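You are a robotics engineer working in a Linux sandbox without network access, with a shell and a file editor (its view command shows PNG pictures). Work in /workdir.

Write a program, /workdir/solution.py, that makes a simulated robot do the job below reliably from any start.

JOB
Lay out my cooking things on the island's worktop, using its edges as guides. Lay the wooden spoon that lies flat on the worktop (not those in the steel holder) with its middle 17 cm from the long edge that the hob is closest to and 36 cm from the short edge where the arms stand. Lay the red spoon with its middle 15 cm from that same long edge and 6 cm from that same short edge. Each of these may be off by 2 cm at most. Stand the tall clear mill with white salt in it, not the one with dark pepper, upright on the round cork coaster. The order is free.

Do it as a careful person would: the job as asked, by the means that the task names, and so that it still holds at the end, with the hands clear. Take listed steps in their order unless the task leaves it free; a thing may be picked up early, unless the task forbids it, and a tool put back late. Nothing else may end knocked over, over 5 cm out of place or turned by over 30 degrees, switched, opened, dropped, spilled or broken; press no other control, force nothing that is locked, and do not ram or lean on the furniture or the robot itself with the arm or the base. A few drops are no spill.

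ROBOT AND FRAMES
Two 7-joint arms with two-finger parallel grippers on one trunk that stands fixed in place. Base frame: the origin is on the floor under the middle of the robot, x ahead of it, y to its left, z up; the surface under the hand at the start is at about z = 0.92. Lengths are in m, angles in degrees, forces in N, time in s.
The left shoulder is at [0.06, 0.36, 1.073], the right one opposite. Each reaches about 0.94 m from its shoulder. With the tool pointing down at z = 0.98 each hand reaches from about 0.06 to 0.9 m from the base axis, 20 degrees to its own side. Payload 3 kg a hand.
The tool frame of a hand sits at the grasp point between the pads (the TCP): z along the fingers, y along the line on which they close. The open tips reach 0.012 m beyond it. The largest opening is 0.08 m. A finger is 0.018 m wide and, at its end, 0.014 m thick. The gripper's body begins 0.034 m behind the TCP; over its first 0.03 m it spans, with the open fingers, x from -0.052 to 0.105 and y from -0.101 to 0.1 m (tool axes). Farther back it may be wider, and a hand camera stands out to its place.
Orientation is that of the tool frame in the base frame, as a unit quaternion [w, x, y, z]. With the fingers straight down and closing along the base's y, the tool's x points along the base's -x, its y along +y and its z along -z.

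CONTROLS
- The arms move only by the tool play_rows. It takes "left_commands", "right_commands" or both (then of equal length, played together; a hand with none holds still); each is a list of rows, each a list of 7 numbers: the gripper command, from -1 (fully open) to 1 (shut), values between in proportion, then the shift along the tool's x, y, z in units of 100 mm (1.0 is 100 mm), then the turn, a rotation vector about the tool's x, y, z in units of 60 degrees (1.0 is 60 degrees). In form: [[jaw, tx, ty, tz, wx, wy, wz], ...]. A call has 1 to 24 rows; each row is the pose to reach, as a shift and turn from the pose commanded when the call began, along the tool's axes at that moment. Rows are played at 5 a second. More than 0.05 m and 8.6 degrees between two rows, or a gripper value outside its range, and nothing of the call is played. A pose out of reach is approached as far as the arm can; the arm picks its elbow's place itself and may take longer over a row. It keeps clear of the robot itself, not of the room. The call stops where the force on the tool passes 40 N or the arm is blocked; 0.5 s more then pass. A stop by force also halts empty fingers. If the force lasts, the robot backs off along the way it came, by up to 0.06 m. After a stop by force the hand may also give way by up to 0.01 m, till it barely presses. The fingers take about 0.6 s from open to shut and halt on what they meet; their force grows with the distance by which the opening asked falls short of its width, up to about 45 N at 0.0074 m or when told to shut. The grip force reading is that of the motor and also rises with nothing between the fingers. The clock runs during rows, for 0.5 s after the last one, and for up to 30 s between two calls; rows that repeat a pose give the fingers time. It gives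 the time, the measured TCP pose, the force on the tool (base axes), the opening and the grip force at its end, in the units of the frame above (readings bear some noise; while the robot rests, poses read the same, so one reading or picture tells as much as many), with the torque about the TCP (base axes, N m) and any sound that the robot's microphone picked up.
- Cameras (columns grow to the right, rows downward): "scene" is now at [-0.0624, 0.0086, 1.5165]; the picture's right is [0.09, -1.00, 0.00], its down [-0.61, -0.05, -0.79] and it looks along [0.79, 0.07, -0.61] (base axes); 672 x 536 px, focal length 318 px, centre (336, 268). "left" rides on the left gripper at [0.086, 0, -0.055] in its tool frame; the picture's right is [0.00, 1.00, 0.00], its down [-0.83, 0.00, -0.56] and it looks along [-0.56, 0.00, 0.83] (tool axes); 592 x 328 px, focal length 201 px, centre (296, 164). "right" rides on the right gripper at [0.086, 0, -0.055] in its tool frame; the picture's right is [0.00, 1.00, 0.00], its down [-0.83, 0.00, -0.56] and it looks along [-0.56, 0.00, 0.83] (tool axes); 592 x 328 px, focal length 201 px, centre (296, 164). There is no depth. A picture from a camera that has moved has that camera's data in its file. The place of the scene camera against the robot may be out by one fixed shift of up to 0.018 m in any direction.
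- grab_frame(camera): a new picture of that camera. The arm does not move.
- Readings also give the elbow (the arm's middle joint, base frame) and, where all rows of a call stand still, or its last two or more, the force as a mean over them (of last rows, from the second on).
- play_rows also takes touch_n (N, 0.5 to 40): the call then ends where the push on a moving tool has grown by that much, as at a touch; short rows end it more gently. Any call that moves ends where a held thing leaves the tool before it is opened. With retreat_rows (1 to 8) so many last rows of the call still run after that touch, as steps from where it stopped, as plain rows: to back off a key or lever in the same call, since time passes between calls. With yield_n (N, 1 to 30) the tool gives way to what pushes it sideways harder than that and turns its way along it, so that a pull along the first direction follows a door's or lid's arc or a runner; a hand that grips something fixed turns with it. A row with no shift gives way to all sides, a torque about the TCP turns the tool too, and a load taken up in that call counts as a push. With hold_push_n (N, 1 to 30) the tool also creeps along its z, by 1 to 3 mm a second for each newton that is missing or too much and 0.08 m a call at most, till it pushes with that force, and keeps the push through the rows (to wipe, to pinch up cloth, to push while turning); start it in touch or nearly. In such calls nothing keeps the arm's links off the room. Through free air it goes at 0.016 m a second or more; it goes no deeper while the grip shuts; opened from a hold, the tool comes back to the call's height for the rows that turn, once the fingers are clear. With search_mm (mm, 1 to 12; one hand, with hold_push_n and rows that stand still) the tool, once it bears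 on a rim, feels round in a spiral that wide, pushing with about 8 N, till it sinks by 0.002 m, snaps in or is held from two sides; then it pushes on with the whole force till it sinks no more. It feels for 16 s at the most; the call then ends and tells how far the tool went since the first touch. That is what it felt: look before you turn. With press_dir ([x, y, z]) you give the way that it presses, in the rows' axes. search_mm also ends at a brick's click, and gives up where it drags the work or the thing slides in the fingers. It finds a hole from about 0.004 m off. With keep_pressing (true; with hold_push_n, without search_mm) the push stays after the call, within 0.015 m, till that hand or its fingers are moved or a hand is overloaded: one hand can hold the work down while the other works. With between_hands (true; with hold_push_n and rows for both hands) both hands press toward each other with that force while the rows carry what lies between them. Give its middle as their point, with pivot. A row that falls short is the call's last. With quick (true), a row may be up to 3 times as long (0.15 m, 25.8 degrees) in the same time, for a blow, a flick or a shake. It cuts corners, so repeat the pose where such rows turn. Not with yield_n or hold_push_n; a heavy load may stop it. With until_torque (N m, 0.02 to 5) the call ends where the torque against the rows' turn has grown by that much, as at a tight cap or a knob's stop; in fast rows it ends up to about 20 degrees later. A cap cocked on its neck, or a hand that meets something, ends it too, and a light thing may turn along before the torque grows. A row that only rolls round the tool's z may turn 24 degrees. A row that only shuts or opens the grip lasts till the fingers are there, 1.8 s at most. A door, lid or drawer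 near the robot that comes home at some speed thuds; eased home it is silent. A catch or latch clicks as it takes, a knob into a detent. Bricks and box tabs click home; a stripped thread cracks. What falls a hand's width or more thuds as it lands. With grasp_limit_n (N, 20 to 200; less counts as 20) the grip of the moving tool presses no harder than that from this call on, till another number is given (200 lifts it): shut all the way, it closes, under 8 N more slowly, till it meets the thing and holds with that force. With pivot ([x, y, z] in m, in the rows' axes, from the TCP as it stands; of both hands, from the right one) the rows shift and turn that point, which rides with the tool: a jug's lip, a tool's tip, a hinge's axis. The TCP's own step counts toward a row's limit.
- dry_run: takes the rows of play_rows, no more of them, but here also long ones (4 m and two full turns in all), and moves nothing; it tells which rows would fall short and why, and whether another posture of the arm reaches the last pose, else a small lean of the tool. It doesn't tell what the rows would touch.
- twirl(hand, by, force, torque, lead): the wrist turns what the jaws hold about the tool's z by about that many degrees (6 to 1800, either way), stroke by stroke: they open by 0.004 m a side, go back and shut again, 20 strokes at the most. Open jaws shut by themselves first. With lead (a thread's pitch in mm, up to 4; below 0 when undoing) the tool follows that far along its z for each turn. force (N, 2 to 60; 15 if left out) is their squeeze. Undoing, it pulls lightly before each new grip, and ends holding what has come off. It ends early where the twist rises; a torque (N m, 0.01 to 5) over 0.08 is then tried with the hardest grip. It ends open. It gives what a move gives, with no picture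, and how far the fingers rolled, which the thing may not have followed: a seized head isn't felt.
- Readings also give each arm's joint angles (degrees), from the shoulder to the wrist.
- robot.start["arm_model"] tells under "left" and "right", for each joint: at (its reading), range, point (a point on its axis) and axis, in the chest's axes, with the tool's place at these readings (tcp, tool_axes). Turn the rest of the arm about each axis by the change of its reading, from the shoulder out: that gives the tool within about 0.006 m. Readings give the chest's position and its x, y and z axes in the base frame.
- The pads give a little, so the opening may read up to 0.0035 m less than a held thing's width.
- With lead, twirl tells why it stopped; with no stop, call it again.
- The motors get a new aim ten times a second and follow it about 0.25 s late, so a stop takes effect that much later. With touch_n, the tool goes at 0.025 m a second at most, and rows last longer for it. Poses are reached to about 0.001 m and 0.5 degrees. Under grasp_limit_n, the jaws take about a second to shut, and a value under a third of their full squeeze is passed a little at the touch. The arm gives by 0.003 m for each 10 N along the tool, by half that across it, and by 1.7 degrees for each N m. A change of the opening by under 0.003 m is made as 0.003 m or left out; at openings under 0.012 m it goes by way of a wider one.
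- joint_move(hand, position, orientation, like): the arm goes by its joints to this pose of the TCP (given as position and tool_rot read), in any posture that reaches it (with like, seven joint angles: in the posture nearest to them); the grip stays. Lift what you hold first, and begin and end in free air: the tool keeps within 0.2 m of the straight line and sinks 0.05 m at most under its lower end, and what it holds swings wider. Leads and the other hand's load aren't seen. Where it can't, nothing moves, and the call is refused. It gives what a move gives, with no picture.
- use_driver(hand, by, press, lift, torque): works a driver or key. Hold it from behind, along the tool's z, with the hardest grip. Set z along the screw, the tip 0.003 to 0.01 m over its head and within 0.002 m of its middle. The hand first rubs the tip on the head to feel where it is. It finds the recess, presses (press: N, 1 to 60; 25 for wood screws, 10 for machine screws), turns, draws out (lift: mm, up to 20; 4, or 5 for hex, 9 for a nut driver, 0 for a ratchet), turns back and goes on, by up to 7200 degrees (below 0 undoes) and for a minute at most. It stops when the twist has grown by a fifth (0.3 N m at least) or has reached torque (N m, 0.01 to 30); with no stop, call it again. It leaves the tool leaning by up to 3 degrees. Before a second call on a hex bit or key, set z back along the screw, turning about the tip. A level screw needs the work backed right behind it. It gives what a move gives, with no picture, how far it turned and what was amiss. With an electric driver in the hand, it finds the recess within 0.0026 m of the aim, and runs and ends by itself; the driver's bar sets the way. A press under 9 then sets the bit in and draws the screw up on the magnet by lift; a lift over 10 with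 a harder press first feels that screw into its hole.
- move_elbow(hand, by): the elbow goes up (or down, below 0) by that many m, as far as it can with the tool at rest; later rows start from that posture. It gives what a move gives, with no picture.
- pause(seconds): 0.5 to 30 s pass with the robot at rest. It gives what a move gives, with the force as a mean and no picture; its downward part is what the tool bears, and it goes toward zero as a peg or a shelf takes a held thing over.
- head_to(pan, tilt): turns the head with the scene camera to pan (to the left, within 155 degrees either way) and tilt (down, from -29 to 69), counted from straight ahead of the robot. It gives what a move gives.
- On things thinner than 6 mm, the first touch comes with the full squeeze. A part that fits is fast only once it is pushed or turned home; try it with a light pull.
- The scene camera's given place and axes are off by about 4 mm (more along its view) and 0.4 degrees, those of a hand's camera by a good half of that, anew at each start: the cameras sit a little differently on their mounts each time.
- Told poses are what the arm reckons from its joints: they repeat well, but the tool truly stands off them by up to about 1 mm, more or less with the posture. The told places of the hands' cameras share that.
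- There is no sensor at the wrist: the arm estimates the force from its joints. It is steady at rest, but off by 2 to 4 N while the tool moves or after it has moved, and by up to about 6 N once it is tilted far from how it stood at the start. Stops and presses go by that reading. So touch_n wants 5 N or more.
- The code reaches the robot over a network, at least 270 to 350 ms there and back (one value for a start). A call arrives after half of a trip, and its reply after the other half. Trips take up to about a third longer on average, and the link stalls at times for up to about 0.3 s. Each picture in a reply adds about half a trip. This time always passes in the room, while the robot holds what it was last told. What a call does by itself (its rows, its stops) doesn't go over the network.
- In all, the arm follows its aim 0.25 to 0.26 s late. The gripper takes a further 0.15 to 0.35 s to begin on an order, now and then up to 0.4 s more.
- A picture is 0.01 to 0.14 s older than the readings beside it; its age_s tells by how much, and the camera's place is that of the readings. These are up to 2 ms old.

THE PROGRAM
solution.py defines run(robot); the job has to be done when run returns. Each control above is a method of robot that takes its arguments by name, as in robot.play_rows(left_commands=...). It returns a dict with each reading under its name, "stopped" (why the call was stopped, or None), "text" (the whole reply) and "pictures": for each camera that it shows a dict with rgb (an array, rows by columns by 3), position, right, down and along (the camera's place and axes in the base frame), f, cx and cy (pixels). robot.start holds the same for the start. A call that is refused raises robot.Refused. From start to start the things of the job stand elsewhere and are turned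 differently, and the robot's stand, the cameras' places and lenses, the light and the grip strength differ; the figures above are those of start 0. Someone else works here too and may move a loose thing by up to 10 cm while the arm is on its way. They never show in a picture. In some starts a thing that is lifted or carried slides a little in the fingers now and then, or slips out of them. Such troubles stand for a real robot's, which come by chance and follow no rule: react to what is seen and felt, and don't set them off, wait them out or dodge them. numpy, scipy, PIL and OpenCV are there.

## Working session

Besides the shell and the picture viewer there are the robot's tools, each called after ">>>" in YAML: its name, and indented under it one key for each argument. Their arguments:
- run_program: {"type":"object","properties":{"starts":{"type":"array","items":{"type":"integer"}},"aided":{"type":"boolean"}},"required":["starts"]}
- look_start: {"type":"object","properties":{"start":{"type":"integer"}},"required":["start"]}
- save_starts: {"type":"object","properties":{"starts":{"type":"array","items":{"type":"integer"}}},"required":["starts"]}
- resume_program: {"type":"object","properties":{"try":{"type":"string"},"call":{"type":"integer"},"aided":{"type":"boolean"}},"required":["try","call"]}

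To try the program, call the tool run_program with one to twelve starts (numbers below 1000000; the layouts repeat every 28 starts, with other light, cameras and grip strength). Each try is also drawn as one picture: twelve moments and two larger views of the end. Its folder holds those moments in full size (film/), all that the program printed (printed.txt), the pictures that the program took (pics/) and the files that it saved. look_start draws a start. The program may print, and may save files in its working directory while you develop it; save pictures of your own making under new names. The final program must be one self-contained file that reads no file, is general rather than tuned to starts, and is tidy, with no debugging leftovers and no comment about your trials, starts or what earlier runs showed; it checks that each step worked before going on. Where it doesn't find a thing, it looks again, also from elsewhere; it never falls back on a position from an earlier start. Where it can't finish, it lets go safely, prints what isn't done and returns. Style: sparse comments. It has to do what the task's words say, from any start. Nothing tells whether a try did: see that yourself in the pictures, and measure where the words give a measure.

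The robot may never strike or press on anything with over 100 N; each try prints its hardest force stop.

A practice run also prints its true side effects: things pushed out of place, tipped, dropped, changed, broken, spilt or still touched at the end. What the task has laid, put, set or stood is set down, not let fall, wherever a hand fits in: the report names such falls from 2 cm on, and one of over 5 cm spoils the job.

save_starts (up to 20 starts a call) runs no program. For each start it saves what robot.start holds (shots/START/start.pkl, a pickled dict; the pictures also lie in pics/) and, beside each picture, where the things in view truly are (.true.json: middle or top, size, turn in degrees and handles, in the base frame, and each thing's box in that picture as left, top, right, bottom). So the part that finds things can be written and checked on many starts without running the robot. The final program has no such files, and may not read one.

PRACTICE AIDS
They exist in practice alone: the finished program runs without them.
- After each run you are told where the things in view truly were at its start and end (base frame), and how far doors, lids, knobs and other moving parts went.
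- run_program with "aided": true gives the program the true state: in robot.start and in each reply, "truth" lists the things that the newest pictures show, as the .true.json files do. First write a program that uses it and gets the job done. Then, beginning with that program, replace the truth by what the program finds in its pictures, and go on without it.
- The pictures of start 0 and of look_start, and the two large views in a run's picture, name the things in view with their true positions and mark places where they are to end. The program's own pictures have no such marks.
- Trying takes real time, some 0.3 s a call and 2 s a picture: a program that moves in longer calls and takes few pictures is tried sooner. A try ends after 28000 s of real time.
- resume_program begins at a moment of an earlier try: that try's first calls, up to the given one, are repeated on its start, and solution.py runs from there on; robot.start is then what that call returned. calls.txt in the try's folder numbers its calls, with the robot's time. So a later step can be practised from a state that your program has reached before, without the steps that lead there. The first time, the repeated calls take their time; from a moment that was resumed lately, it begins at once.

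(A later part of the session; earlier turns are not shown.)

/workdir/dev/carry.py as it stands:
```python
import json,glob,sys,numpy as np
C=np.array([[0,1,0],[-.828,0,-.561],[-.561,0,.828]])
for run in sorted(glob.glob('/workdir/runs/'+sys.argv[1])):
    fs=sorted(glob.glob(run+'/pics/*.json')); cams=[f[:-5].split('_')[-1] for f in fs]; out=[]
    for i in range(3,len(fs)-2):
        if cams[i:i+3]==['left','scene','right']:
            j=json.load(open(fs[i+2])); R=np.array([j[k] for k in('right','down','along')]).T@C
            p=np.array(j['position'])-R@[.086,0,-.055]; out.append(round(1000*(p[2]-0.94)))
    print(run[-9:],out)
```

>>> run_program:
  starts: [2040,2041,2042,2043,2044,2045,2046,2047,2048,2049,2057,2063]

```text
start 2040: the program ran to its end; ended at 198 s after 111 calls; force stops 0; side effects: none; picture: runs/018_start2040/film.png
truly, at the start (base frame, m): wooden spoon middle [0.435, 0.005, 0.927], turned 90.0 degrees; island far end top [0.5, -0.02, 0.92], turned 90.0 degrees; silicone spoon middle [0.351, 0.022, 0.927], turned 90.0 degrees; salt mill middle [0.853, -0.398, 1.085], turned 64.0 degrees; cork coaster middle [0.458, -0.35, 0.923], turned -50.0 degrees; wooden spoon middle [0.675, -0.308, 1.117], turned -153.0 degrees; wooden spoon middle [0.695, -0.266, 1.104], turned 129.0 degrees; wooden spoon middle [0.692, -0.285, 1.08], turned 131.0 degrees; silicone spatula middle [0.719, -0.263, 1.077], turned 121.0 degrees; utensil holder middle [0.715, -0.295, 1.02], turned 90.0 degrees
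truly, at the end (base frame, m): wooden spoon middle [0.657, 0.18, 0.927], turned 90.0 degrees; island far end top [0.5, -0.02, 0.92], turned 90.0 degrees; silicone spoon middle [0.355, 0.201, 0.927], turned 89.0 degrees; salt mill middle [0.46, -0.349, 1.091], turned 80.0 degrees; cork coaster middle [0.458, -0.35, 0.923], turned -50.0 degrees; salt mill top middle [0.46, -0.349, 1.283], turned to -0.2 degrees (shut 0.0, open 360.0)
truly, parts that move: salt mill top turns from 0 (shut) to 360 (open) degrees: -0 at the start, -0.2 to -0 on the way, -0.2 at the end; right front burner knob turns from 0 (shut) to 160 (open) degrees: 0 at the start, 0 to 0 on the way, 0 at the end; pepper mill top turns from 0 (shut) to 360 (open) degrees: 0 at the start, 0 to 0 on the way, 0 at the end
Done.

start 2041: the program ran to its end; ended at 242 s after 136 calls; force stops 0; side effects: none; picture: runs/018_start2041/film.png
truly, at the start (base frame, m): wooden spoon middle [0.609, 0.08, 0.927], turned 90.0 degrees; island far end top [0.55, 0.03, 0.92], turned 90.0 degrees; silicone spoon middle [0.387, 0.046, 0.927], turned 90.0 degrees; salt mill middle [0.91, -0.357, 1.085], turned -38.0 degrees; cork coaster middle [0.384, -0.237, 0.923], turned 83.0 degrees; wooden spoon middle [0.725, -0.258, 1.117], turned -153.0 degrees; wooden spoon middle [0.745, -0.216, 1.104], turned 129.0 degrees; wooden spoon middle [0.742, -0.235, 1.08], turned 131.0 degrees; silicone spatula middle [0.769, -0.213, 1.077], turned 121.0 degrees; utensil holder middle [0.765, -0.245, 1.02], turned 90.0 degrees
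truly, at the end (base frame, m): wooden spoon middle [0.707, 0.234, 0.927], turned 90.0 degrees; island far end top [0.55, 0.03, 0.92], turned 90.0 degrees; silicone spoon middle [0.407, 0.256, 0.927], turned 89.0 degrees; salt mill middle [0.38, -0.233, 1.091], turned 14.0 degrees; cork coaster middle [0.384, -0.237, 0.923], turned 83.0 degrees; salt mill top middle [0.38, -0.233, 1.283], turned to 0.1 degrees (shut 0.0, open 360.0)
truly, parts that move: salt mill top turns from 0 (shut) to 360 (open) degrees: -0 at the start, -0.1 to 0.1 on the way, 0.1 at the end; right front burner knob turns from 0 (shut) to 160 (open) degrees: 0 at the start, 0 to 0 on the way, 0 at the end; pepper mill top turns from 0 (shut) to 360 (open) degrees: 0 at the start, 0 to 0 on the way, 0 at the end
Done.

start 2042: the program ran to its end; ended at 185 s after 101 calls; force stops 0; side effects: none; picture: runs/018_start2042/film.png
truly, at the start (base frame, m): wooden spoon middle [0.4, 0.136, 0.927], turned 90.0 degrees; island far end top [0.5, 0.03, 0.92], turned 90.0 degrees; silicone spoon middle [0.532, -0.045, 0.927], turned 90.0 degrees; salt mill middle [0.836, -0.414, 1.085], turned 60.0 degrees; cork coaster middle [0.52, -0.273, 0.923], turned 143.0 degrees; wooden spoon middle [0.675, -0.258, 1.117], turned -153.0 degrees; wooden spoon middle [0.695, -0.216, 1.104], turned 129.0 degrees; wooden spoon middle [0.692, -0.235, 1.08], turned 131.0 degrees; silicone spatula middle [0.719, -0.213, 1.077], turned 121.0 degrees; right front burner cap middle [0.892, 0.167, 0.949], turned -180.0 degrees; utensil holder middle [0.715, -0.245, 1.02], turned 90.0 degrees; right hob grate middle [0.892, 0.052, 0.949], turned -180.0 degrees
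truly, at the end (base frame, m): wooden spoon middle [0.658, 0.235, 0.927], turned 90.0 degrees; island far end top [0.5, 0.03, 0.92], turned 90.0 degrees; silicone spoon middle [0.357, 0.255, 0.927], turned 89.0 degrees; salt mill middle [0.522, -0.269, 1.091], turned 86.0 degrees; cork coaster middle [0.52, -0.273, 0.923], turned 143.0 degrees
truly, parts that move: salt mill top turns from 0 (shut) to 360 (open) degrees: -0 at the start, -0.1 to -0 on the way, -0.1 at the end; pepper mill top turns from 0 (shut) to 360 (open) degrees: 0 at the start, 0 to 0 on the way, 0 at the end
Done.

start 2043: the program ran to its end; ended at 201 s after 105 calls; force stops 0; side effects: none; picture: runs/018_start2043/film.png
truly, at the start (base frame, m): wooden spoon middle [0.394, 0.115, 0.927], turned 90.0 degrees; island far end top [0.5, 0.03, 0.92], turned 90.0 degrees; silicone spoon middle [0.531, 0.1, 0.927], turned 90.0 degrees; salt mill middle [0.93, -0.451, 1.085], turned 27.0 degrees; cork coaster middle [0.45, -0.295, 0.923], turned 92.0 degrees; wooden spoon middle [0.675, -0.258, 1.117], turned -153.0 degrees; wooden spoon middle [0.695, -0.216, 1.104], turned 129.0 degrees; wooden spoon middle [0.692, -0.235, 1.08], turned 131.0 degrees; silicone spatula middle [0.719, -0.213, 1.077], turned 121.0 degrees; utensil holder middle [0.715, -0.245, 1.02], turned 90.0 degrees
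truly, at the end (base frame, m): wooden spoon middle [0.66, 0.235, 0.927], turned 90.0 degrees; island far end top [0.5, 0.03, 0.92], turned 90.0 degrees; silicone spoon middle [0.356, 0.252, 0.927], turned 90.0 degrees; salt mill middle [0.45, -0.288, 1.091], turned 107.0 degrees; cork coaster middle [0.45, -0.295, 0.923], turned 92.0 degrees; salt mill top middle [0.45, -0.288, 1.283], turned to -0.0 degrees (shut 0.0, open 360.0)
truly, parts that move: salt mill top turns from 0 (shut) to 360 (open) degrees: -0 at the start, -0 to -0 on the way, -0 at the end; right front burner knob turns from 0 (shut) to 160 (open) degrees: 0 at the start, 0 to 0 on the way, 0 at the end; pepper mill top turns from 0 (shut) to 360 (open) degrees: 0 at the start, 0 to 0 on the way, 0 at the end
Done.

start 2044: the program ran to its end; ended at 222 s after 126 calls; force stops 0; side effects: none; picture: runs/018_start2044/film.png
truly, at the start (base frame, m): wooden spoon middle [0.526, 0.236, 0.927], turned 90.0 degrees; island far end top [0.5, 0.03, 0.92], turned 90.0 degrees; silicone spoon middle [0.387, 0.013, 0.927], turned 90.0 degrees; salt mill middle [0.88, -0.42, 1.085], turned 158.0 degrees; cork coaster middle [0.394, -0.286, 0.923], turned -91.0 degrees; wooden spoon middle [0.695, -0.216, 1.104], turned 129.0 degrees; wooden spoon middle [0.675, -0.258, 1.117], turned -153.0 degrees; wooden spoon middle [0.692, -0.235, 1.08], turned 131.0 degrees; silicone spatula middle [0.719, -0.213, 1.077], turned 121.0 degrees; utensil holder middle [0.715, -0.245, 1.02], turned 90.0 degrees
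truly, at the end (base frame, m): wooden spoon middle [0.66, 0.23, 0.927], turned 90.0 degrees; island far end top [0.5, 0.03, 0.92], turned 90.0 degrees; silicone spoon middle [0.359, 0.251, 0.927], turned 90.0 degrees; salt mill middle [0.391, -0.283, 1.091], turned -147.0 degrees; cork coaster middle [0.394, -0.286, 0.923], turned -91.0 degrees; salt mill top middle [0.391, -0.282, 1.283], turned to -0.2 degrees (shut 0.0, open 360.0)
truly, parts that move: salt mill top turns from 0 (shut) to 360 (open) degrees: 0 at the start, -0.2 to 0 on the way, -0.2 at the end; right front burner knob turns from 0 (shut) to 160 (open) degrees: 0 at the start, 0 to 0 on the way, 0 at the end; pepper mill top turns from 0 (shut) to 360 (open) degrees: 0 at the start, 0 to 0 on the way, 0 at the end
Done.

start 2045: the program ran to its end; ended at 202 s after 106 calls; force stops 0; side effects: none; picture: runs/018_start2045/film.png
truly, at the start (base frame, m): wooden spoon middle [0.338, -0.069, 0.927], turned 90.0 degrees; island far end top [0.5, 0.03, 0.92], turned 90.0 degrees; silicone spoon middle [0.446, 0.08, 0.927], turned 90.0 degrees; salt mill middle [0.968, -0.342, 1.085], turned 62.0 degrees; cork coaster middle [0.5, -0.243, 0.923], turned -150.0 degrees; wooden spoon middle [0.675, -0.258, 1.117], turned -153.0 degrees; wooden spoon middle [0.695, -0.216, 1.104], turned 129.0 degrees; wooden spoon middle [0.692, -0.235, 1.08], turned 131.0 degrees; silicone spatula middle [0.719, -0.213, 1.077], turned 121.0 degrees; utensil holder middle [0.715, -0.245, 1.02], turned 90.0 degrees
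truly, at the end (base frame, m): wooden spoon middle [0.654, 0.23, 0.927], turned 90.0 degrees; island far end top [0.5, 0.03, 0.92], turned 90.0 degrees; silicone spoon middle [0.353, 0.252, 0.927], turned 90.0 degrees; salt mill middle [0.503, -0.242, 1.091], turned 109.0 degrees; cork coaster middle [0.5, -0.243, 0.923], turned -150.0 degrees; salt mill top middle [0.503, -0.242, 1.283], turned to -0.9 degrees (shut 0.0, open 360.0)
truly, parts that move: salt mill top turns from 0 (shut) to 360 (open) degrees: -0 at the start, -0.9 to -0 on the way, -0.9 at the end; pepper mill top turns from 0 (shut) to 360 (open) degrees: 0 at the start, 0 to 0 on the way, 0 at the end
Done.

start 2046: the program ran to its end; ended at 207 s after 107 calls; force stops 0; side effects: none; picture: runs/018_start2046/film.png
truly, at the start (base frame, m): wooden spoon middle [0.527, 0.105, 0.927], turned 90.0 degrees; island far end top [0.5, 0.03, 0.92], turned 90.0 degrees; silicone spoon middle [0.688, 0.042, 0.927], turned 90.0 degrees; salt mill middle [0.823, -0.432, 1.085], turned 22.0 degrees; cork coaster middle [0.348, -0.087, 0.923], turned -79.0 degrees; wooden spoon middle [0.675, -0.258, 1.117], turned -153.0 degrees; wooden spoon middle [0.695, -0.216, 1.104], turned 129.0 degrees; wooden spoon middle [0.692, -0.235, 1.08], turned 131.0 degrees; silicone spatula middle [0.719, -0.213, 1.077], turned 121.0 degrees; utensil holder middle [0.715, -0.245, 1.02], turned 90.0 degrees; salt mill top middle [0.823, -0.432, 1.277], turned to 0.0 degrees (shut 0.0, open 360.0)
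truly, at the end (base frame, m): wooden spoon middle [0.657, 0.233, 0.927], turned 90.0 degrees; island far end top [0.5, 0.03, 0.92], turned 90.0 degrees; silicone spoon middle [0.353, 0.257, 0.927], turned 90.0 degrees; salt mill middle [0.347, -0.087, 1.091], turned 74.0 degrees; cork coaster middle [0.348, -0.087, 0.923], turned -79.0 degrees; salt mill top middle [0.347, -0.087, 1.283], turned to -0.8 degrees (shut 0.0, open 360.0)
truly, parts that move: salt mill top turns from 0 (shut) to 360 (open) degrees: 0 at the start, -0.8 to 0 on the way, -0.8 at the end; right front burner knob turns from 0 (shut) to 160 (open) degrees: 0 at the start, 0 to 0 on the way, 0 at the end
Done.

start 2047: the program ran to its end; ended at 184 s after 102 calls; force stops 0; side effects: none; picture: runs/018_start2047/film.png
truly, at the start (base frame, m): wooden spoon middle [0.606, 0.154, 0.927], turned 90.0 degrees; island far end top [0.5, -0.02, 0.92], turned 90.0 degrees; silicone spoon middle [0.537, 0.095, 0.927], turned 90.0 degrees; salt mill middle [0.902, -0.419, 1.085], turned -25.0 degrees; cork coaster middle [0.486, -0.273, 0.923], turned 170.0 degrees; wooden spoon middle [0.695, -0.266, 1.104], turned 129.0 degrees; wooden spoon middle [0.675, -0.308, 1.117], turned -153.0 degrees; wooden spoon middle [0.692, -0.285, 1.08], turned 131.0 degrees; silicone spatula middle [0.719, -0.263, 1.077], turned 121.0 degrees; utensil holder middle [0.715, -0.295, 1.02], turned 90.0 degrees
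truly, at the end (base frame, m): wooden spoon middle [0.657, 0.183, 0.927], turned 90.0 degrees; island far end top [0.5, -0.02, 0.92], turned 90.0 degrees; silicone spoon middle [0.355, 0.2, 0.927], turned 90.0 degrees; salt mill middle [0.486, -0.267, 1.091], turned 21.0 degrees; cork coaster middle [0.486, -0.273, 0.923], turned 170.0 degrees; salt mill top middle [0.486, -0.267, 1.283], turned to 0.3 degrees (shut 0.0, open 360.0)
truly, parts that move: salt mill top turns from 0 (shut) to 360 (open) degrees: -0 at the start, -0 to 0.3 on the way, 0.3 at the end; right front burner knob turns from 0 (shut) to 160 (open) degrees: 0 at the start, 0 to 0 on the way, 0 at the end; pepper mill top turns from 0 (shut) to 360 (open) degrees: 0 at the start, 0 to 0 on the way, 0 at the end
Done.

start 2048: the program ran to its end; ended at 201 s after 106 calls; force stops 0; side effects: none; picture: runs/018_start2048/film.png
truly, at the start (base frame, m): wooden spoon middle [0.587, 0.264, 0.927], turned 90.0 degrees; island far end top [0.5, 0.03, 0.92], turned 90.0 degrees; silicone spoon middle [0.398, 0.106, 0.927], turned 90.0 degrees; salt mill middle [0.837, -0.43, 1.085], turned 87.0 degrees; cork coaster middle [0.345, -0.192, 0.923], turned -162.0 degrees; wooden spoon middle [0.675, -0.258, 1.117], turned -153.0 degrees; wooden spoon middle [0.695, -0.216, 1.104], turned 129.0 degrees; wooden spoon middle [0.692, -0.235, 1.08], turned 131.0 degrees; silicone spatula middle [0.719, -0.213, 1.077], turned 121.0 degrees; utensil holder middle [0.715, -0.245, 1.02], turned 90.0 degrees; salt mill top middle [0.837, -0.43, 1.277], turned to -0.0 degrees (shut 0.0, open 360.0); right back burner cap middle [0.892, -0.058, 0.949], turned -180.0 degrees
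truly, at the end (base frame, m): wooden spoon middle [0.656, 0.23, 0.927], turned 90.0 degrees; island far end top [0.5, 0.03, 0.92], turned 90.0 degrees; silicone spoon middle [0.354, 0.251, 0.927], turned 90.0 degrees; salt mill middle [0.341, -0.192, 1.091], turned 147.0 degrees; cork coaster middle [0.345, -0.192, 0.923], turned -162.0 degrees; salt mill top middle [0.341, -0.192, 1.283], turned to -0.1 degrees (shut 0.0, open 360.0)
truly, parts that move: salt mill top turns from 0 (shut) to 360 (open) degrees: -0 at the start, -0.1 to -0 on the way, -0.1 at the end; right front burner knob turns from 0 (shut) to 160 (open) degrees: 0 at the start, 0 to 0 on the way, 0 at the end; pepper mill top turns from 0 (shut) to 360 (open) degrees: 0 at the start, 0 to 0 on the way, 0 at the end
Done.

start 2049: the program ran to its end; ended at 212 s after 110 calls; force stops 0; side effects: none; picture: runs/018_start2049/film.png
truly, at the start (base frame, m): wooden spoon middle [0.405, 0.06, 0.927], turned 90.0 degrees; island far end top [0.5, 0.03, 0.92], turned 90.0 degrees; silicone spoon middle [0.599, 0.02, 0.927], turned 90.0 degrees; salt mill middle [0.865, -0.225, 1.085], turned 39.0 degrees; cork coaster middle [0.525, -0.228, 0.923], turned 143.0 degrees; wooden spoon middle [0.695, -0.216, 1.104], turned 129.0 degrees; wooden spoon middle [0.675, -0.258, 1.117], turned -153.0 degrees; wooden spoon middle [0.692, -0.235, 1.08], turned 131.0 degrees; silicone spatula middle [0.719, -0.213, 1.077], turned 121.0 degrees; utensil holder middle [0.715, -0.245, 1.02], turned 90.0 degrees
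truly, at the end (base frame, m): wooden spoon middle [0.659, 0.233, 0.927], turned 90.0 degrees; island far end top [0.5, 0.03, 0.92], turned 90.0 degrees; silicone spoon middle [0.356, 0.252, 0.927], turned 90.0 degrees; salt mill middle [0.526, -0.227, 1.091], turned 30.0 degrees; cork coaster middle [0.525, -0.228, 0.923], turned 143.0 degrees; salt mill top middle [0.526, -0.227, 1.283], turned to -0.5 degrees (shut 0.0, open 360.0)
truly, parts that move: salt mill top turns from 0 (shut) to 360 (open) degrees: -0 at the start, -0.5 to -0 on the way, -0.5 at the end; right front burner knob turns from 0 (shut) to 160 (open) degrees: 0 at the start, 0 to 0 on the way, 0 at the end; pepper mill top turns from 0 (shut) to 360 (open) degrees: 0 at the start, 0 to 0 on the way, 0 at the end
Done.

start 2057: the program ran to its end; ended at 219 s after 118 calls; force stops 0; side effects: none; picture: runs/018_start2057/film.png
truly, at the start (base frame, m): wooden spoon middle [0.646, 0.118, 0.927], turned 90.0 degrees; island far end top [0.55, 0.08, 0.92], turned 90.0 degrees; silicone spoon middle [0.416, 0.221, 0.927], turned 90.0 degrees; salt mill middle [0.757, -0.313, 1.085], turned 125.0 degrees; cork coaster middle [0.384, -0.259, 0.923], turned -180.0 degrees; wooden spoon middle [0.725, -0.208, 1.117], turned -153.0 degrees; wooden spoon middle [0.745, -0.166, 1.104], turned 129.0 degrees; wooden spoon middle [0.742, -0.185, 1.08], turned 131.0 degrees; silicone spatula middle [0.769, -0.163, 1.077], turned 121.0 degrees; utensil holder middle [0.765, -0.195, 1.02], turned 90.0 degrees
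truly, at the end (base frame, m): wooden spoon middle [0.706, 0.283, 0.927], turned 90.0 degrees; island far end top [0.55, 0.08, 0.92], turned 90.0 degrees; silicone spoon middle [0.407, 0.303, 0.927], turned 89.0 degrees; salt mill middle [0.383, -0.254, 1.091], turned 172.0 degrees; cork coaster middle [0.384, -0.259, 0.923], turned -180.0 degrees; salt mill top middle [0.383, -0.254, 1.283], turned to 0.7 degrees (shut 0.0, open 360.0)
truly, parts that move: salt mill top turns from 0 (shut) to 360 (open) degrees: 0 at the start, 0 to 0.7 on the way, 0.7 at the end; right front burner knob turns from 0 (shut) to 160 (open) degrees: 0 at the start, 0 to 0 on the way, 0 at the end
Done.

start 2063: the program ran to its end; ended at 218 s after 118 calls; force stops 0; side effects: none; picture: runs/018_start2063/film.png
truly, at the start (base frame, m): wooden spoon middle [0.334, 0.28, 0.927], turned 90.0 degrees; island far end top [0.5, 0.08, 0.92], turned 90.0 degrees; silicone spoon middle [0.326, -0.056, 0.927], turned 90.0 degrees; salt mill middle [0.9, -0.171, 1.085], turned -68.0 degrees; cork coaster middle [0.432, -0.249, 0.923], turned -1.0 degrees; wooden spoon middle [0.675, -0.208, 1.117], turned -153.0 degrees; wooden spoon middle [0.695, -0.166, 1.104], turned 129.0 degrees; wooden spoon middle [0.692, -0.185, 1.08], turned 131.0 degrees; silicone spatula middle [0.719, -0.163, 1.077], turned 121.0 degrees; utensil holder middle [0.715, -0.195, 1.02], turned 90.0 degrees
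truly, at the end (base frame, m): wooden spoon middle [0.656, 0.282, 0.927], turned 90.0 degrees; island far end top [0.5, 0.08, 0.92], turned 90.0 degrees; silicone spoon middle [0.357, 0.304, 0.927], turned 90.0 degrees; salt mill middle [0.43, -0.249, 1.091], turned -31.0 degrees; cork coaster middle [0.432, -0.249, 0.923], turned -1.0 degrees; salt mill top middle [0.43, -0.249, 1.283], turned to 0.4 degrees (shut 0.0, open 360.0)
truly, parts that move: salt mill top turns from 0 (shut) to 360 (open) degrees: -0 at the start, -0 to 0.4 on the way, 0.4 at the end; pepper mill top turns from 0 (shut) to 360 (open) degrees: 0 at the start, 0 to 0 on the way, 0 at the end
Done.
```

>>> run_program:
  starts: [2050,2051,2052,2053,2054,2055,2056,2058,2059,2060,2061,2062]

```text
start 2050: the program ran to its end; ended at 212 s after 110 calls; force stops 0; side effects: none; picture: runs/019_start2050/film.png
truly, at the start (base frame, m): wooden spoon middle [0.351, 0.177, 0.927], turned 90.0 degrees; island far end top [0.5, 0.08, 0.92], turned 90.0 degrees; silicone spoon middle [0.559, 0.203, 0.927], turned 90.0 degrees; salt mill middle [0.953, -0.339, 1.085], turned 1.0 degrees; cork coaster middle [0.44, -0.256, 0.923], turned -136.0 degrees; wooden spoon middle [0.675, -0.208, 1.117], turned -153.0 degrees; wooden spoon middle [0.695, -0.166, 1.104], turned 129.0 degrees; wooden spoon middle [0.692, -0.185, 1.08], turned 131.0 degrees; silicone spatula middle [0.719, -0.163, 1.077], turned 121.0 degrees; utensil holder middle [0.715, -0.195, 1.02], turned 90.0 degrees
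truly, at the end (base frame, m): wooden spoon middle [0.654, 0.284, 0.927], turned 90.0 degrees; island far end top [0.5, 0.08, 0.92], turned 90.0 degrees; silicone spoon middle [0.354, 0.302, 0.927], turned 90.0 degrees; salt mill middle [0.438, -0.25, 1.091], turned 84.0 degrees; cork coaster middle [0.44, -0.256, 0.923], turned -136.0 degrees; salt mill top middle [0.438, -0.25, 1.283], turned to 0.6 degrees (shut 0.0, open 360.0)
truly, parts that move: salt mill top turns from 0 (shut) to 360 (open) degrees: -0 at the start, -0 to 0.6 on the way, 0.6 at the end; right front burner knob turns from 0 (shut) to 160 (open) degrees: 0 at the start, 0 to 0 on the way, 0 at the end; pepper mill top turns from 0 (shut) to 360 (open) degrees: 0 at the start, 0 to 0 on the way, 0 at the end
Done.

start 2051: the program ran to its end; ended at 240 s after 125 calls; force stops 0; side effects: none; picture: runs/019_start2051/film.png
truly, at the start (base frame, m): wooden spoon middle [0.511, 0.034, 0.927], turned 90.0 degrees; island far end top [0.5, 0.13, 0.92], turned 90.0 degrees; silicone spoon middle [0.647, 0.132, 0.927], turned 90.0 degrees; salt mill middle [0.998, -0.313, 1.085], turned -111.0 degrees; cork coaster middle [0.375, -0.195, 0.923], turned -124.0 degrees; wooden spoon middle [0.675, -0.158, 1.117], turned -153.0 degrees; wooden spoon middle [0.695, -0.116, 1.104], turned 129.0 degrees; wooden spoon middle [0.692, -0.135, 1.08], turned 131.0 degrees; silicone spatula middle [0.719, -0.113, 1.077], turned 121.0 degrees; utensil holder middle [0.715, -0.145, 1.02], turned 90.0 degrees
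truly, at the end (base frame, m): wooden spoon middle [0.652, 0.331, 0.927], turned 91.0 degrees; island far end top [0.5, 0.13, 0.92], turned 90.0 degrees; silicone spoon middle [0.352, 0.35, 0.927], turned 90.0 degrees; salt mill middle [0.371, -0.197, 1.091], turned 3.0 degrees; cork coaster middle [0.375, -0.195, 0.923], turned -124.0 degrees
truly, parts that move: salt mill top turns from 0 (shut) to 360 (open) degrees: -0 at the start, -0 to 1.1 on the way, 1.1 at the end; right front burner knob turns from 0 (shut) to 160 (open) degrees: 0 at the start, 0 to 0 on the way, 0 at the end; pepper mill top turns from 0 (shut) to 360 (open) degrees: 0 at the start, 0 to 0 on the way, 0 at the end
Done.

start 2052: the program ran to its end; ended at 199 s after 105 calls; force stops 0; side effects: none; picture: runs/019_start2052/film.png
truly, at the start (base frame, m): wooden spoon middle [0.59, -0.011, 0.927], turned 90.0 degrees; island far end top [0.55, 0.03, 0.92], turned 90.0 degrees; silicone spoon middle [0.369, -0.044, 0.927], turned 90.0 degrees; salt mill middle [0.935, -0.29, 1.085], turned -129.0 degrees; cork coaster middle [0.498, -0.278, 0.923], turned 105.0 degrees; wooden spoon middle [0.725, -0.258, 1.117], turned -153.0 degrees; wooden spoon middle [0.745, -0.216, 1.104], turned 129.0 degrees; wooden spoon middle [0.742, -0.235, 1.08], turned 131.0 degrees; silicone spatula middle [0.769, -0.213, 1.077], turned 121.0 degrees; utensil holder middle [0.765, -0.245, 1.02], turned 90.0 degrees; right front burner cap middle [0.942, 0.167, 0.949], turned -180.0 degrees
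truly, at the end (base frame, m): wooden spoon middle [0.709, 0.233, 0.927], turned 89.0 degrees; island far end top [0.55, 0.03, 0.92], turned 90.0 degrees; silicone spoon middle [0.405, 0.256, 0.927], turned 89.0 degrees; salt mill middle [0.5, -0.277, 1.091], turned -89.0 degrees; cork coaster middle [0.498, -0.278, 0.923], turned 105.0 degrees; salt mill top middle [0.5, -0.276, 1.283], turned to -0.5 degrees (shut 0.0, open 360.0)
truly, parts that move: salt mill top turns from 0 (shut) to 360 (open) degrees: -0 at the start, -0.5 to -0 on the way, -0.5 at the end; right front burner knob turns from 0 (shut) to 160 (open) degrees: 0 at the start, 0 to 0 on the way, 0 at the end; pepper mill top turns from 0 (shut) to 360 (open) degrees: 0 at the start, 0 to 0 on the way, 0 at the end
Done.

start 2053: the program ran to its end; ended at 216 s after 114 calls; force stops 0; side effects: none; picture: runs/019_start2053/film.png
truly, at the start (base frame, m): wooden spoon middle [0.683, 0.21, 0.927], turned 90.0 degrees; island far end top [0.55, 0.08, 0.92], turned 90.0 degrees; silicone spoon middle [0.535, 0.053, 0.927], turned 90.0 degrees; salt mill middle [0.916, -0.232, 1.085], turned -158.0 degrees; cork coaster middle [0.549, -0.243, 0.923], turned 32.0 degrees; wooden spoon middle [0.725, -0.208, 1.117], turned -153.0 degrees; wooden spoon middle [0.745, -0.166, 1.104], turned 129.0 degrees; wooden spoon middle [0.742, -0.185, 1.08], turned 131.0 degrees; silicone spatula middle [0.769, -0.163, 1.077], turned 121.0 degrees; utensil holder middle [0.765, -0.195, 1.02], turned 90.0 degrees
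truly, at the end (base frame, m): wooden spoon middle [0.707, 0.281, 0.927], turned 90.0 degrees; island far end top [0.55, 0.08, 0.92], turned 90.0 degrees; silicone spoon middle [0.406, 0.299, 0.927], turned 90.0 degrees; salt mill middle [0.549, -0.241, 1.091], turned -123.0 degrees; cork coaster middle [0.549, -0.243, 0.923], turned 32.0 degrees
truly, parts that move: salt mill top turns from 0 (shut) to 360 (open) degrees: -0 at the start, -1.2 to -0 on the way, -1.2 at the end; right front burner knob turns from 0 (shut) to 160 (open) degrees: 0 at the start, 0 to 0 on the way, 0 at the end; pepper mill top turns from 0 (shut) to 360 (open) degrees: 0 at the start, 0 to 0 on the way, 0 at the end
Done.

start 2054: the program ran to its end; ended at 185 s after 97 calls; force stops 0; side effects: none; picture: runs/019_start2054/film.png
truly, at the start (base frame, m): wooden spoon middle [0.324, 0.189, 0.927], turned 90.0 degrees; island far end top [0.5, 0.03, 0.92], turned 90.0 degrees; silicone spoon middle [0.406, -0.048, 0.927], turned 90.0 degrees; salt mill middle [0.709, -0.357, 1.085], turned -71.0 degrees; cork coaster middle [0.43, -0.278, 0.923], turned 125.0 degrees; wooden spoon middle [0.675, -0.258, 1.117], turned -153.0 degrees; wooden spoon middle [0.695, -0.216, 1.104], turned 129.0 degrees; salt mill top middle [0.709, -0.357, 1.277], turned to -0.0 degrees (shut 0.0, open 360.0); wooden spoon middle [0.692, -0.235, 1.08], turned 131.0 degrees; silicone spatula middle [0.719, -0.213, 1.077], turned 121.0 degrees; utensil holder middle [0.715, -0.245, 1.02], turned 90.0 degrees; right front burner cap middle [0.892, 0.167, 0.949], turned -180.0 degrees
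truly, at the end (base frame, m): wooden spoon middle [0.661, 0.233, 0.927], turned 90.0 degrees; island far end top [0.5, 0.03, 0.92], turned 90.0 degrees; silicone spoon middle [0.359, 0.252, 0.927], turned 90.0 degrees; salt mill middle [0.429, -0.276, 1.091], turned -58.0 degrees; cork coaster middle [0.43, -0.278, 0.923], turned 125.0 degrees; salt mill top middle [0.429, -0.276, 1.283], turned to -0.0 degrees (shut 0.0, open 360.0)
truly, parts that move: salt mill top turns from 0 (shut) to 360 (open) degrees: -0 at the start, -0 to -0 on the way, -0 at the end; right front burner knob turns from 0 (shut) to 160 (open) degrees: 0 at the start, 0 to 0 on the way, 0 at the end
Done.

start 2055: the program ran to its end; ended at 248 s after 129 calls; force stops 0; side effects: none; picture: runs/019_start2055/film.png
truly, at the start (base frame, m): wooden spoon middle [0.404, 0.088, 0.927], turned 90.0 degrees; island far end top [0.5, 0.03, 0.92], turned 90.0 degrees; silicone spoon middle [0.643, 0.076, 0.927], turned 90.0 degrees; salt mill middle [0.972, -0.242, 1.085], turned -160.0 degrees; cork coaster middle [0.505, -0.224, 0.923], turned -150.0 degrees; wooden spoon middle [0.675, -0.258, 1.117], turned -153.0 degrees; wooden spoon middle [0.695, -0.216, 1.104], turned 129.0 degrees; wooden spoon middle [0.692, -0.235, 1.08], turned 131.0 degrees; silicone spatula middle [0.719, -0.213, 1.077], turned 121.0 degrees; utensil holder middle [0.715, -0.245, 1.02], turned 90.0 degrees; salt mill top middle [0.972, -0.242, 1.277], turned to -0.0 degrees (shut 0.0, open 360.0)
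truly, at the end (base frame, m): wooden spoon middle [0.654, 0.231, 0.927], turned 90.0 degrees; island far end top [0.5, 0.03, 0.92], turned 90.0 degrees; silicone spoon middle [0.357, 0.251, 0.927], turned 90.0 degrees; salt mill middle [0.506, -0.222, 1.091], turned -118.0 degrees; cork coaster middle [0.505, -0.224, 0.923], turned -150.0 degrees; salt mill top middle [0.506, -0.222, 1.283], turned to -0.0 degrees (shut 0.0, open 360.0)
truly, parts that move: salt mill top turns from 0 (shut) to 360 (open) degrees: -0 at the start, -0 to -0 on the way, -0 at the end; right front burner knob turns from 0 (shut) to 160 (open) degrees: 0 at the start, 0 to 0 on the way, 0 at the end; pepper mill top turns from 0 (shut) to 360 (open) degrees: 0 at the start, 0 to 0 on the way, 0 at the end
Done.

start 2056: the program ran to its end; ended at 261 s after 137 calls; force stops 0; side effects: none; picture: runs/019_start2056/film.png
truly, at the start (base frame, m): wooden spoon middle [0.43, 0.13, 0.927], turned 90.0 degrees; island far end top [0.55, 0.03, 0.92], turned 90.0 degrees; silicone spoon middle [0.679, 0.049, 0.927], turned 90.0 degrees; salt mill middle [0.927, -0.216, 1.085], turned -75.0 degrees; cork coaster middle [0.48, -0.285, 0.923], turned -50.0 degrees; wooden spoon middle [0.725, -0.258, 1.117], turned -153.0 degrees; wooden spoon middle [0.745, -0.216, 1.104], turned 129.0 degrees; wooden spoon middle [0.742, -0.235, 1.08], turned 131.0 degrees; silicone spatula middle [0.769, -0.213, 1.077], turned 121.0 degrees; utensil holder middle [0.765, -0.245, 1.02], turned 90.0 degrees; salt mill top middle [0.927, -0.216, 1.277], turned to -0.0 degrees (shut 0.0, open 360.0)
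truly, at the end (base frame, m): wooden spoon middle [0.71, 0.23, 0.927], turned 90.0 degrees; island far end top [0.55, 0.03, 0.92], turned 90.0 degrees; silicone spoon middle [0.409, 0.249, 0.927], turned 90.0 degrees; salt mill middle [0.478, -0.285, 1.091], turned -13.0 degrees; cork coaster middle [0.48, -0.285, 0.923], turned -50.0 degrees; salt mill top middle [0.477, -0.285, 1.283], turned to 0.1 degrees (shut 0.0, open 360.0)
truly, parts that move: salt mill top turns from 0 (shut) to 360 (open) degrees: -0 at the start, -0 to 0.1 on the way, 0.1 at the end; right front burner knob turns from 0 (shut) to 160 (open) degrees: 0 at the start, 0 to 0 on the way, 0 at the end; pepper mill top turns from 0 (shut) to 360 (open) degrees: 0 at the start, 0 to 0 on the way, 0 at the end
Done.

start 2058: the program ran to its end; ended at 200 s after 105 calls; force stops 0; side effects: none; picture: runs/019_start2058/film.png
truly, at the start (base frame, m): wooden spoon middle [0.395, 0.191, 0.927], turned 90.0 degrees; island far end top [0.55, 0.03, 0.92], turned 90.0 degrees; silicone spoon middle [0.611, 0.029, 0.927], turned 90.0 degrees; salt mill middle [0.851, -0.372, 1.085], turned 100.0 degrees; cork coaster middle [0.466, -0.298, 0.923], turned -178.0 degrees; wooden spoon middle [0.725, -0.258, 1.117], turned -153.0 degrees; wooden spoon middle [0.745, -0.216, 1.104], turned 129.0 degrees; wooden spoon middle [0.742, -0.235, 1.08], turned 131.0 degrees; silicone spatula middle [0.769, -0.213, 1.077], turned 121.0 degrees; utensil holder middle [0.765, -0.245, 1.02], turned 90.0 degrees
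truly, at the end (base frame, m): wooden spoon middle [0.712, 0.228, 0.927], turned 89.0 degrees; island far end top [0.55, 0.03, 0.92], turned 90.0 degrees; silicone spoon middle [0.409, 0.25, 0.927], turned 90.0 degrees; salt mill middle [0.465, -0.292, 1.091], turned 119.0 degrees; cork coaster middle [0.466, -0.298, 0.923], turned -178.0 degrees; salt mill top middle [0.465, -0.292, 1.283], turned to -0.3 degrees (shut 0.0, open 360.0)
truly, parts that move: salt mill top turns from 0 (shut) to 360 (open) degrees: 0 at the start, -0.3 to 0 on the way, -0.3 at the end; right front burner knob turns from 0 (shut) to 160 (open) degrees: 0 at the start, 0 to 0 on the way, 0 at the end
Done.

start 2059: the program ran to its end; ended at 198 s after 105 calls; force stops 0; side effects: none; picture: runs/019_start2059/film.png
truly, at the start (base frame, m): wooden spoon middle [0.359, 0.159, 0.927], turned 90.0 degrees; island far end top [0.5, 0.03, 0.92], turned 90.0 degrees; silicone spoon middle [0.434, 0.082, 0.927], turned 90.0 degrees; salt mill middle [0.865, -0.337, 1.085], turned 22.0 degrees; cork coaster middle [0.49, -0.192, 0.923], turned -29.0 degrees; wooden spoon middle [0.675, -0.258, 1.117], turned -153.0 degrees; wooden spoon middle [0.695, -0.216, 1.104], turned 129.0 degrees; wooden spoon middle [0.692, -0.235, 1.08], turned 131.0 degrees; silicone spatula middle [0.719, -0.213, 1.077], turned 121.0 degrees; utensil holder middle [0.715, -0.245, 1.02], turned 90.0 degrees
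truly, at the end (base frame, m): wooden spoon middle [0.657, 0.231, 0.927], turned 90.0 degrees; island far end top [0.5, 0.03, 0.92], turned 90.0 degrees; silicone spoon middle [0.356, 0.252, 0.927], turned 90.0 degrees; salt mill middle [0.49, -0.19, 1.091], turned 39.0 degrees; cork coaster middle [0.49, -0.192, 0.923], turned -30.0 degrees; salt mill top middle [0.49, -0.19, 1.283], turned to -0.0 degrees (shut 0.0, open 360.0)
truly, parts that move: salt mill top turns from 0 (shut) to 360 (open) degrees: -0 at the start, -0 to -0 on the way, -0 at the end; right front burner knob turns from 0 (shut) to 160 (open) degrees: 0 at the start, 0 to 0 on the way, 0 at the end; pepper mill top turns from 0 (shut) to 360 (open) degrees: 0 at the start, 0 to 0 on the way, 0 at the end
Done.

start 2060: the program ran to its end; ended at 220 s after 115 calls; force stops 0; side effects: none; picture: runs/019_start2060/film.png
truly, at the start (base frame, m): wooden spoon middle [0.401, 0.116, 0.927], turned 90.0 degrees; island far end top [0.55, 0.08, 0.92], turned 90.0 degrees; silicone spoon middle [0.491, 0.199, 0.927], turned 90.0 degrees; salt mill middle [0.896, -0.32, 1.085], turned -27.0 degrees; cork coaster middle [0.414, -0.14, 0.923], turned -106.0 degrees; wooden spoon middle [0.745, -0.166, 1.104], turned 129.0 degrees; wooden spoon middle [0.725, -0.208, 1.117], turned -153.0 degrees; wooden spoon middle [0.742, -0.185, 1.08], turned 131.0 degrees; silicone spatula middle [0.769, -0.163, 1.077], turned 121.0 degrees; utensil holder middle [0.765, -0.195, 1.02], turned 90.0 degrees; salt mill top middle [0.896, -0.32, 1.277], turned to -0.0 degrees (shut 0.0, open 360.0)
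truly, at the end (base frame, m): wooden spoon middle [0.707, 0.283, 0.927], turned 90.0 degrees; island far end top [0.55, 0.08, 0.92], turned 90.0 degrees; silicone spoon middle [0.405, 0.302, 0.927], turned 90.0 degrees; salt mill middle [0.417, -0.14, 1.091], turned 18.0 degrees; cork coaster middle [0.414, -0.14, 0.923], turned -106.0 degrees; salt mill top middle [0.417, -0.14, 1.283], turned to 0.0 degrees (shut 0.0, open 360.0)
truly, parts that move: salt mill top turns from 0 (shut) to 360 (open) degrees: -0 at the start, -0 to -0 on the way, 0 at the end; right front burner knob turns from 0 (shut) to 160 (open) degrees: 0 at the start, 0 to 0 on the way, 0 at the end; pepper mill top turns from 0 (shut) to 360 (open) degrees: 0 at the start, 0 to 0 on the way, 0 at the end
Done.

start 2061: the program ran to its end; ended at 221 s after 116 calls; force stops 0; side effects: none; picture: runs/019_start2061/film.png
truly, at the start (base frame, m): wooden spoon middle [0.627, -0.033, 0.927], turned 90.0 degrees; island far end top [0.6, 0.03, 0.92], turned 90.0 degrees; silicone spoon middle [0.72, 0.033, 0.927], turned 90.0 degrees; salt mill middle [0.908, -0.35, 1.085], turned -94.0 degrees; cork coaster middle [0.517, -0.089, 0.923], turned -118.0 degrees; wooden spoon middle [0.775, -0.258, 1.117], turned -153.0 degrees; wooden spoon middle [0.795, -0.216, 1.104], turned 129.0 degrees; wooden spoon middle [0.792, -0.235, 1.08], turned 131.0 degrees; silicone spatula middle [0.819, -0.213, 1.077], turned 121.0 degrees; utensil holder middle [0.815, -0.245, 1.02], turned 90.0 degrees
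truly, at the end (base frame, m): wooden spoon middle [0.757, 0.232, 0.927], turned 90.0 degrees; island far end top [0.6, 0.03, 0.92], turned 90.0 degrees; silicone spoon middle [0.457, 0.253, 0.927], turned 89.0 degrees; salt mill middle [0.519, -0.09, 1.091], turned -58.0 degrees; cork coaster middle [0.517, -0.089, 0.923], turned -118.0 degrees; salt mill top middle [0.519, -0.09, 1.283], turned to -0.6 degrees (shut 0.0, open 360.0)
truly, parts that move: salt mill top turns from 0 (shut) to 360 (open) degrees: -0 at the start, -0.6 to -0 on the way, -0.6 at the end; right front burner knob turns from 0 (shut) to 160 (open) degrees: 0 at the start, 0 to 0 on the way, 0 at the end; pepper mill top turns from 0 (shut) to 360 (open) degrees: 0 at the start, 0 to 0 on the way, 0 at the end
Done.

start 2062: the program ran to its end; ended at 211 s after 109 calls; force stops 0; side effects: none; picture: runs/019_start2062/film.png
truly, at the start (base frame, m): wooden spoon middle [0.332, 0.148, 0.927], turned 90.0 degrees; island far end top [0.5, 0.03, 0.92], turned 90.0 degrees; silicone spoon middle [0.442, -0.009, 0.927], turned 90.0 degrees; salt mill middle [0.953, -0.348, 1.085], turned 120.0 degrees; cork coaster middle [0.355, -0.212, 0.923], turned 6.0 degrees; wooden spoon middle [0.675, -0.258, 1.117], turned -153.0 degrees; wooden spoon middle [0.695, -0.216, 1.104], turned 129.0 degrees; wooden spoon middle [0.692, -0.235, 1.08], turned 131.0 degrees; silicone spatula middle [0.719, -0.213, 1.077], turned 121.0 degrees; utensil holder middle [0.715, -0.245, 1.02], turned 90.0 degrees
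truly, at the end (base frame, m): wooden spoon middle [0.659, 0.232, 0.927], turned 90.0 degrees; island far end top [0.5, 0.03, 0.92], turned 90.0 degrees; silicone spoon middle [0.358, 0.253, 0.927], turned 89.0 degrees; salt mill middle [0.355, -0.21, 1.091], turned -165.0 degrees; cork coaster middle [0.355, -0.212, 0.923], turned 6.0 degrees; salt mill top middle [0.355, -0.21, 1.283], turned to 0.8 degrees (shut 0.0, open 360.0)
truly, parts that move: salt mill top turns from 0 (shut) to 360 (open) degrees: -0 at the start, -0 to 0.8 on the way, 0.8 at the end; right front burner knob turns from 0 (shut) to 160 (open) degrees: 0 at the start, 0 to 0 on the way, 0 at the end; pepper mill top turns from 0 (shut) to 360 (open) degrees: 0 at the start, 0 to 0 on the way, 0 at the end
Done.
```

>>> run_program:
  starts: [2064,2065,2066,2067]

```text
start 2064: the program ran to its end; ended at 207 s after 109 calls; force stops 0; side effects: none; picture: runs/020_start2064/film.png
truly, at the start (base frame, m): wooden spoon middle [0.579, 0.021, 0.927], turned 90.0 degrees; island far end top [0.5, 0.08, 0.92], turned 90.0 degrees; silicone spoon middle [0.653, 0.096, 0.927], turned 90.0 degrees; salt mill middle [0.816, -0.384, 1.085], turned 39.0 degrees; cork coaster middle [0.358, -0.226, 0.923], turned 39.0 degrees; wooden spoon middle [0.675, -0.208, 1.117], turned -153.0 degrees; wooden spoon middle [0.695, -0.166, 1.104], turned 129.0 degrees; wooden spoon middle [0.692, -0.185, 1.08], turned 131.0 degrees; silicone spatula middle [0.719, -0.163, 1.077], turned 121.0 degrees; salt mill top middle [0.816, -0.384, 1.277], turned to -0.0 degrees (shut 0.0, open 360.0); utensil holder middle [0.715, -0.195, 1.02], turned 90.0 degrees
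truly, at the end (base frame, m): wooden spoon middle [0.659, 0.285, 0.927], turned 90.0 degrees; island far end top [0.5, 0.08, 0.92], turned 90.0 degrees; silicone spoon middle [0.356, 0.303, 0.927], turned 90.0 degrees; salt mill middle [0.359, -0.221, 1.091], turned 109.0 degrees; cork coaster middle [0.358, -0.226, 0.923], turned 39.0 degrees; salt mill top middle [0.359, -0.221, 1.283], turned to -0.7 degrees (shut 0.0, open 360.0)
truly, parts that move: salt mill top turns from 0 (shut) to 360 (open) degrees: -0 at the start, -0.7 to -0 on the way, -0.7 at the end; right front burner knob turns from 0 (shut) to 160 (open) degrees: 0 at the start, 0 to 0 on the way, 0 at the end
Done.

start 2065: the program ran to its end; ended at 190 s after 102 calls; force stops 0; side effects: none; picture: runs/020_start2065/film.png
truly, at the start (base frame, m): wooden spoon middle [0.595, 0.241, 0.927], turned 90.0 degrees; island far end top [0.5, 0.03, 0.92], turned 90.0 degrees; silicone spoon middle [0.395, 0.167, 0.927], turned 90.0 degrees; salt mill middle [0.876, -0.41, 1.085], turned 120.0 degrees; cork coaster middle [0.435, -0.297, 0.923], turned 77.0 degrees; wooden spoon middle [0.675, -0.258, 1.117], turned -153.0 degrees; wooden spoon middle [0.695, -0.216, 1.104], turned 129.0 degrees; wooden spoon middle [0.692, -0.235, 1.08], turned 131.0 degrees; silicone spatula middle [0.719, -0.213, 1.077], turned 121.0 degrees; utensil holder middle [0.715, -0.245, 1.02], turned 90.0 degrees; right back burner cap middle [0.892, -0.058, 0.949], turned -180.0 degrees
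truly, at the end (base frame, m): wooden spoon middle [0.662, 0.231, 0.927], turned 90.0 degrees; island far end top [0.5, 0.03, 0.92], turned 90.0 degrees; silicone spoon middle [0.359, 0.25, 0.927], turned 90.0 degrees; salt mill middle [0.432, -0.288, 1.091], turned 160.0 degrees; cork coaster middle [0.435, -0.297, 0.923], turned 77.0 degrees; salt mill top middle [0.432, -0.288, 1.283], turned to -0.0 degrees (shut 0.0, open 360.0)
truly, parts that move: salt mill top turns from 0 (shut) to 360 (open) degrees: -0 at the start, -0 to -0 on the way, -0 at the end; right front burner knob turns from 0 (shut) to 160 (open) degrees: 0 at the start, 0 to 0 on the way, 0 at the end; pepper mill top turns from 0 (shut) to 360 (open) degrees: 0 at the start, 0 to 0 on the way, 0 at the end
Done.

start 2066: the program ran to its end; ended at 195 s after 107 calls; force stops 0; side effects: none; picture: runs/020_start2066/film.png
truly, at the start (base frame, m): wooden spoon middle [0.327, -0.073, 0.927], turned 90.0 degrees; island far end top [0.5, -0.02, 0.92], turned 90.0 degrees; silicone spoon middle [0.46, 0.155, 0.927], turned 90.0 degrees; salt mill middle [0.873, -0.471, 1.085], turned 68.0 degrees; cork coaster middle [0.496, -0.358, 0.923], turned 127.0 degrees; wooden spoon middle [0.675, -0.308, 1.117], turned -153.0 degrees; wooden spoon middle [0.695, -0.266, 1.104], turned 129.0 degrees; wooden spoon middle [0.692, -0.285, 1.08], turned 131.0 degrees; silicone spatula middle [0.719, -0.263, 1.077], turned 121.0 degrees; utensil holder middle [0.715, -0.295, 1.02], turned 90.0 degrees
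truly, at the end (base frame, m): wooden spoon middle [0.659, 0.183, 0.927], turned 90.0 degrees; island far end top [0.5, -0.02, 0.92], turned 90.0 degrees; silicone spoon middle [0.356, 0.203, 0.927], turned 90.0 degrees; salt mill middle [0.5, -0.355, 1.091], turned 113.0 degrees; cork coaster middle [0.496, -0.358, 0.923], turned 127.0 degrees; salt mill top middle [0.5, -0.355, 1.283], turned to 0.0 degrees (shut 0.0, open 360.0)
truly, parts that move: salt mill top turns from 0 (shut) to 360 (open) degrees: -0 at the start, -0 to -0 on the way, 0 at the end; right front burner knob turns from 0 (shut) to 160 (open) degrees: 0 at the start, 0 to 0 on the way, 0 at the end; pepper mill top turns from 0 (shut) to 360 (open) degrees: 0 at the start, 0 to 0 on the way, 0 at the end
Done.

start 2067: the program ran to its end; ended at 265 s after 151 calls; force stops 0; side effects: none; picture: runs/020_start2067/film.png
truly, at the start (base frame, m): wooden spoon middle [0.535, -0.06, 0.927], turned 90.0 degrees; island far end top [0.5, 0.03, 0.92], turned 90.0 degrees; silicone spoon middle [0.469, -0.032, 0.927], turned 90.0 degrees; salt mill middle [0.999, -0.373, 1.085], turned 162.0 degrees; cork coaster middle [0.374, -0.043, 0.923], turned -20.0 degrees; wooden spoon middle [0.675, -0.258, 1.117], turned -153.0 degrees; wooden spoon middle [0.695, -0.216, 1.104], turned 129.0 degrees; wooden spoon middle [0.692, -0.235, 1.08], turned 131.0 degrees; silicone spatula middle [0.719, -0.213, 1.077], turned 121.0 degrees; utensil holder middle [0.715, -0.245, 1.02], turned 90.0 degrees
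truly, at the end (base frame, m): wooden spoon middle [0.661, 0.229, 0.927], turned 90.0 degrees; island far end top [0.5, 0.03, 0.92], turned 90.0 degrees; silicone spoon middle [0.358, 0.249, 0.927], turned 90.0 degrees; salt mill middle [0.374, -0.041, 1.091], turned -100.0 degrees; cork coaster middle [0.374, -0.043, 0.923], turned -20.0 degrees; salt mill top middle [0.374, -0.041, 1.283], turned to -0.4 degrees (shut 0.0, open 360.0)
truly, parts that move: right front burner knob turns from 0 (shut) to 160 (open) degrees: 0 at the start, 0 to 0 on the way, 0 at the end; salt mill top turns from 0 (shut) to 360 (open) degrees: -0 at the start, -0.4 to 0.1 on the way, -0.4 at the end; pepper mill top turns from 0 (shut) to 360 (open) degrees: 0 at the start, 0 to 0 on the way, 0 at the end
Done.
```

```bash
cd /workdir; python3 dev/carry.py '018*'; python3 dev/carry.py '019*'; python3 dev/carry.py '020*'; cmp solution.py dev/final_018.py && echo same
```

```text
start2040 [194, 214, 221, 221, 222, 215, 215, 215, 215, 215, 201, 201]
start2041 [194, 213, 214, 231, 252, 250, 250, 250, 250, 250, 250, 237, 237]
start2042 [194, 213, 214, 214, 214, 214, 214, 200, 200]
start2043 [194, 214, 214, 215, 214, 213, 215, 214, 200, 200]
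start2044 [194, 212, 214, 213, 214, 213, 215, 234, 244, 243, 244, 244, 244, 229, 229]
start2045 [194, 213, 214, 214, 214, 214, 214, 214, 200, 200]
start2046 [194, 212, 213, 213, 213, 214, 213, 213, 200, 200]
start2047 [194, 214, 214, 214, 214, 214, 214, 200, 200]
start2048 [194, 214, 215, 214, 214, 215, 214, 214, 201, 201]
start2049 [274, 293, 295, 295, 295, 295, 295, 295, 296, 280, 280]
start2057 [194, 214, 230, 229, 231, 249, 265, 264, 266, 266, 264, 251, 251]
start2063 [258, 277, 279, 286, 288, 287, 279, 279, 278, 279, 279, 266, 266]
start2050 [194, 213, 227, 227, 226, 227, 226, 228, 226, 215, 215]
start2051 [179, 198, 199, 199, 199, 199, 198, 206, 205, 206, 206, 206, 185, 185]
start2052 [268, 286, 288, 289, 287, 288, 288, 288, 274, 274]
start2053 [274, 293, 294, 293, 295, 301, 301, 301, 300, 300, 280, 280]
start2054 [194, 213, 215, 214, 215, 214, 200, 200]
start2055 [224, 243, 243, 243, 243, 244, 243, 243, 244, 230, 230]
start2056 [267, 285, 286, 289, 314, 316, 316, 317, 316, 316, 317, 299, 299]
start2058 [194, 212, 212, 213, 213, 212, 213, 213, 199, 199]
start2059 [194, 214, 215, 214, 215, 216, 215, 214, 201, 201]
start2060 [194, 213, 234, 233, 234, 233, 234, 234, 234, 234, 217, 217]
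start2061 [268, 286, 297, 298, 297, 297, 291, 291, 291, 291, 291, 274, 274]
start2062 [195, 214, 214, 215, 215, 214, 213, 214, 214, 202, 202]
start2064 [194, 214, 214, 214, 215, 214, 214, 215, 214, 200, 200]
start2065 [195, 214, 215, 215, 214, 215, 215, 200, 200]
start2066 [194, 213, 221, 221, 220, 221, 220, 221, 210, 210]
start2067 [179, 198, 198, 201, 218, 220, 220, 221, 220, 227, 227, 227, 228, 251, 252, 252, 251, 252, 234, 234]
same
```

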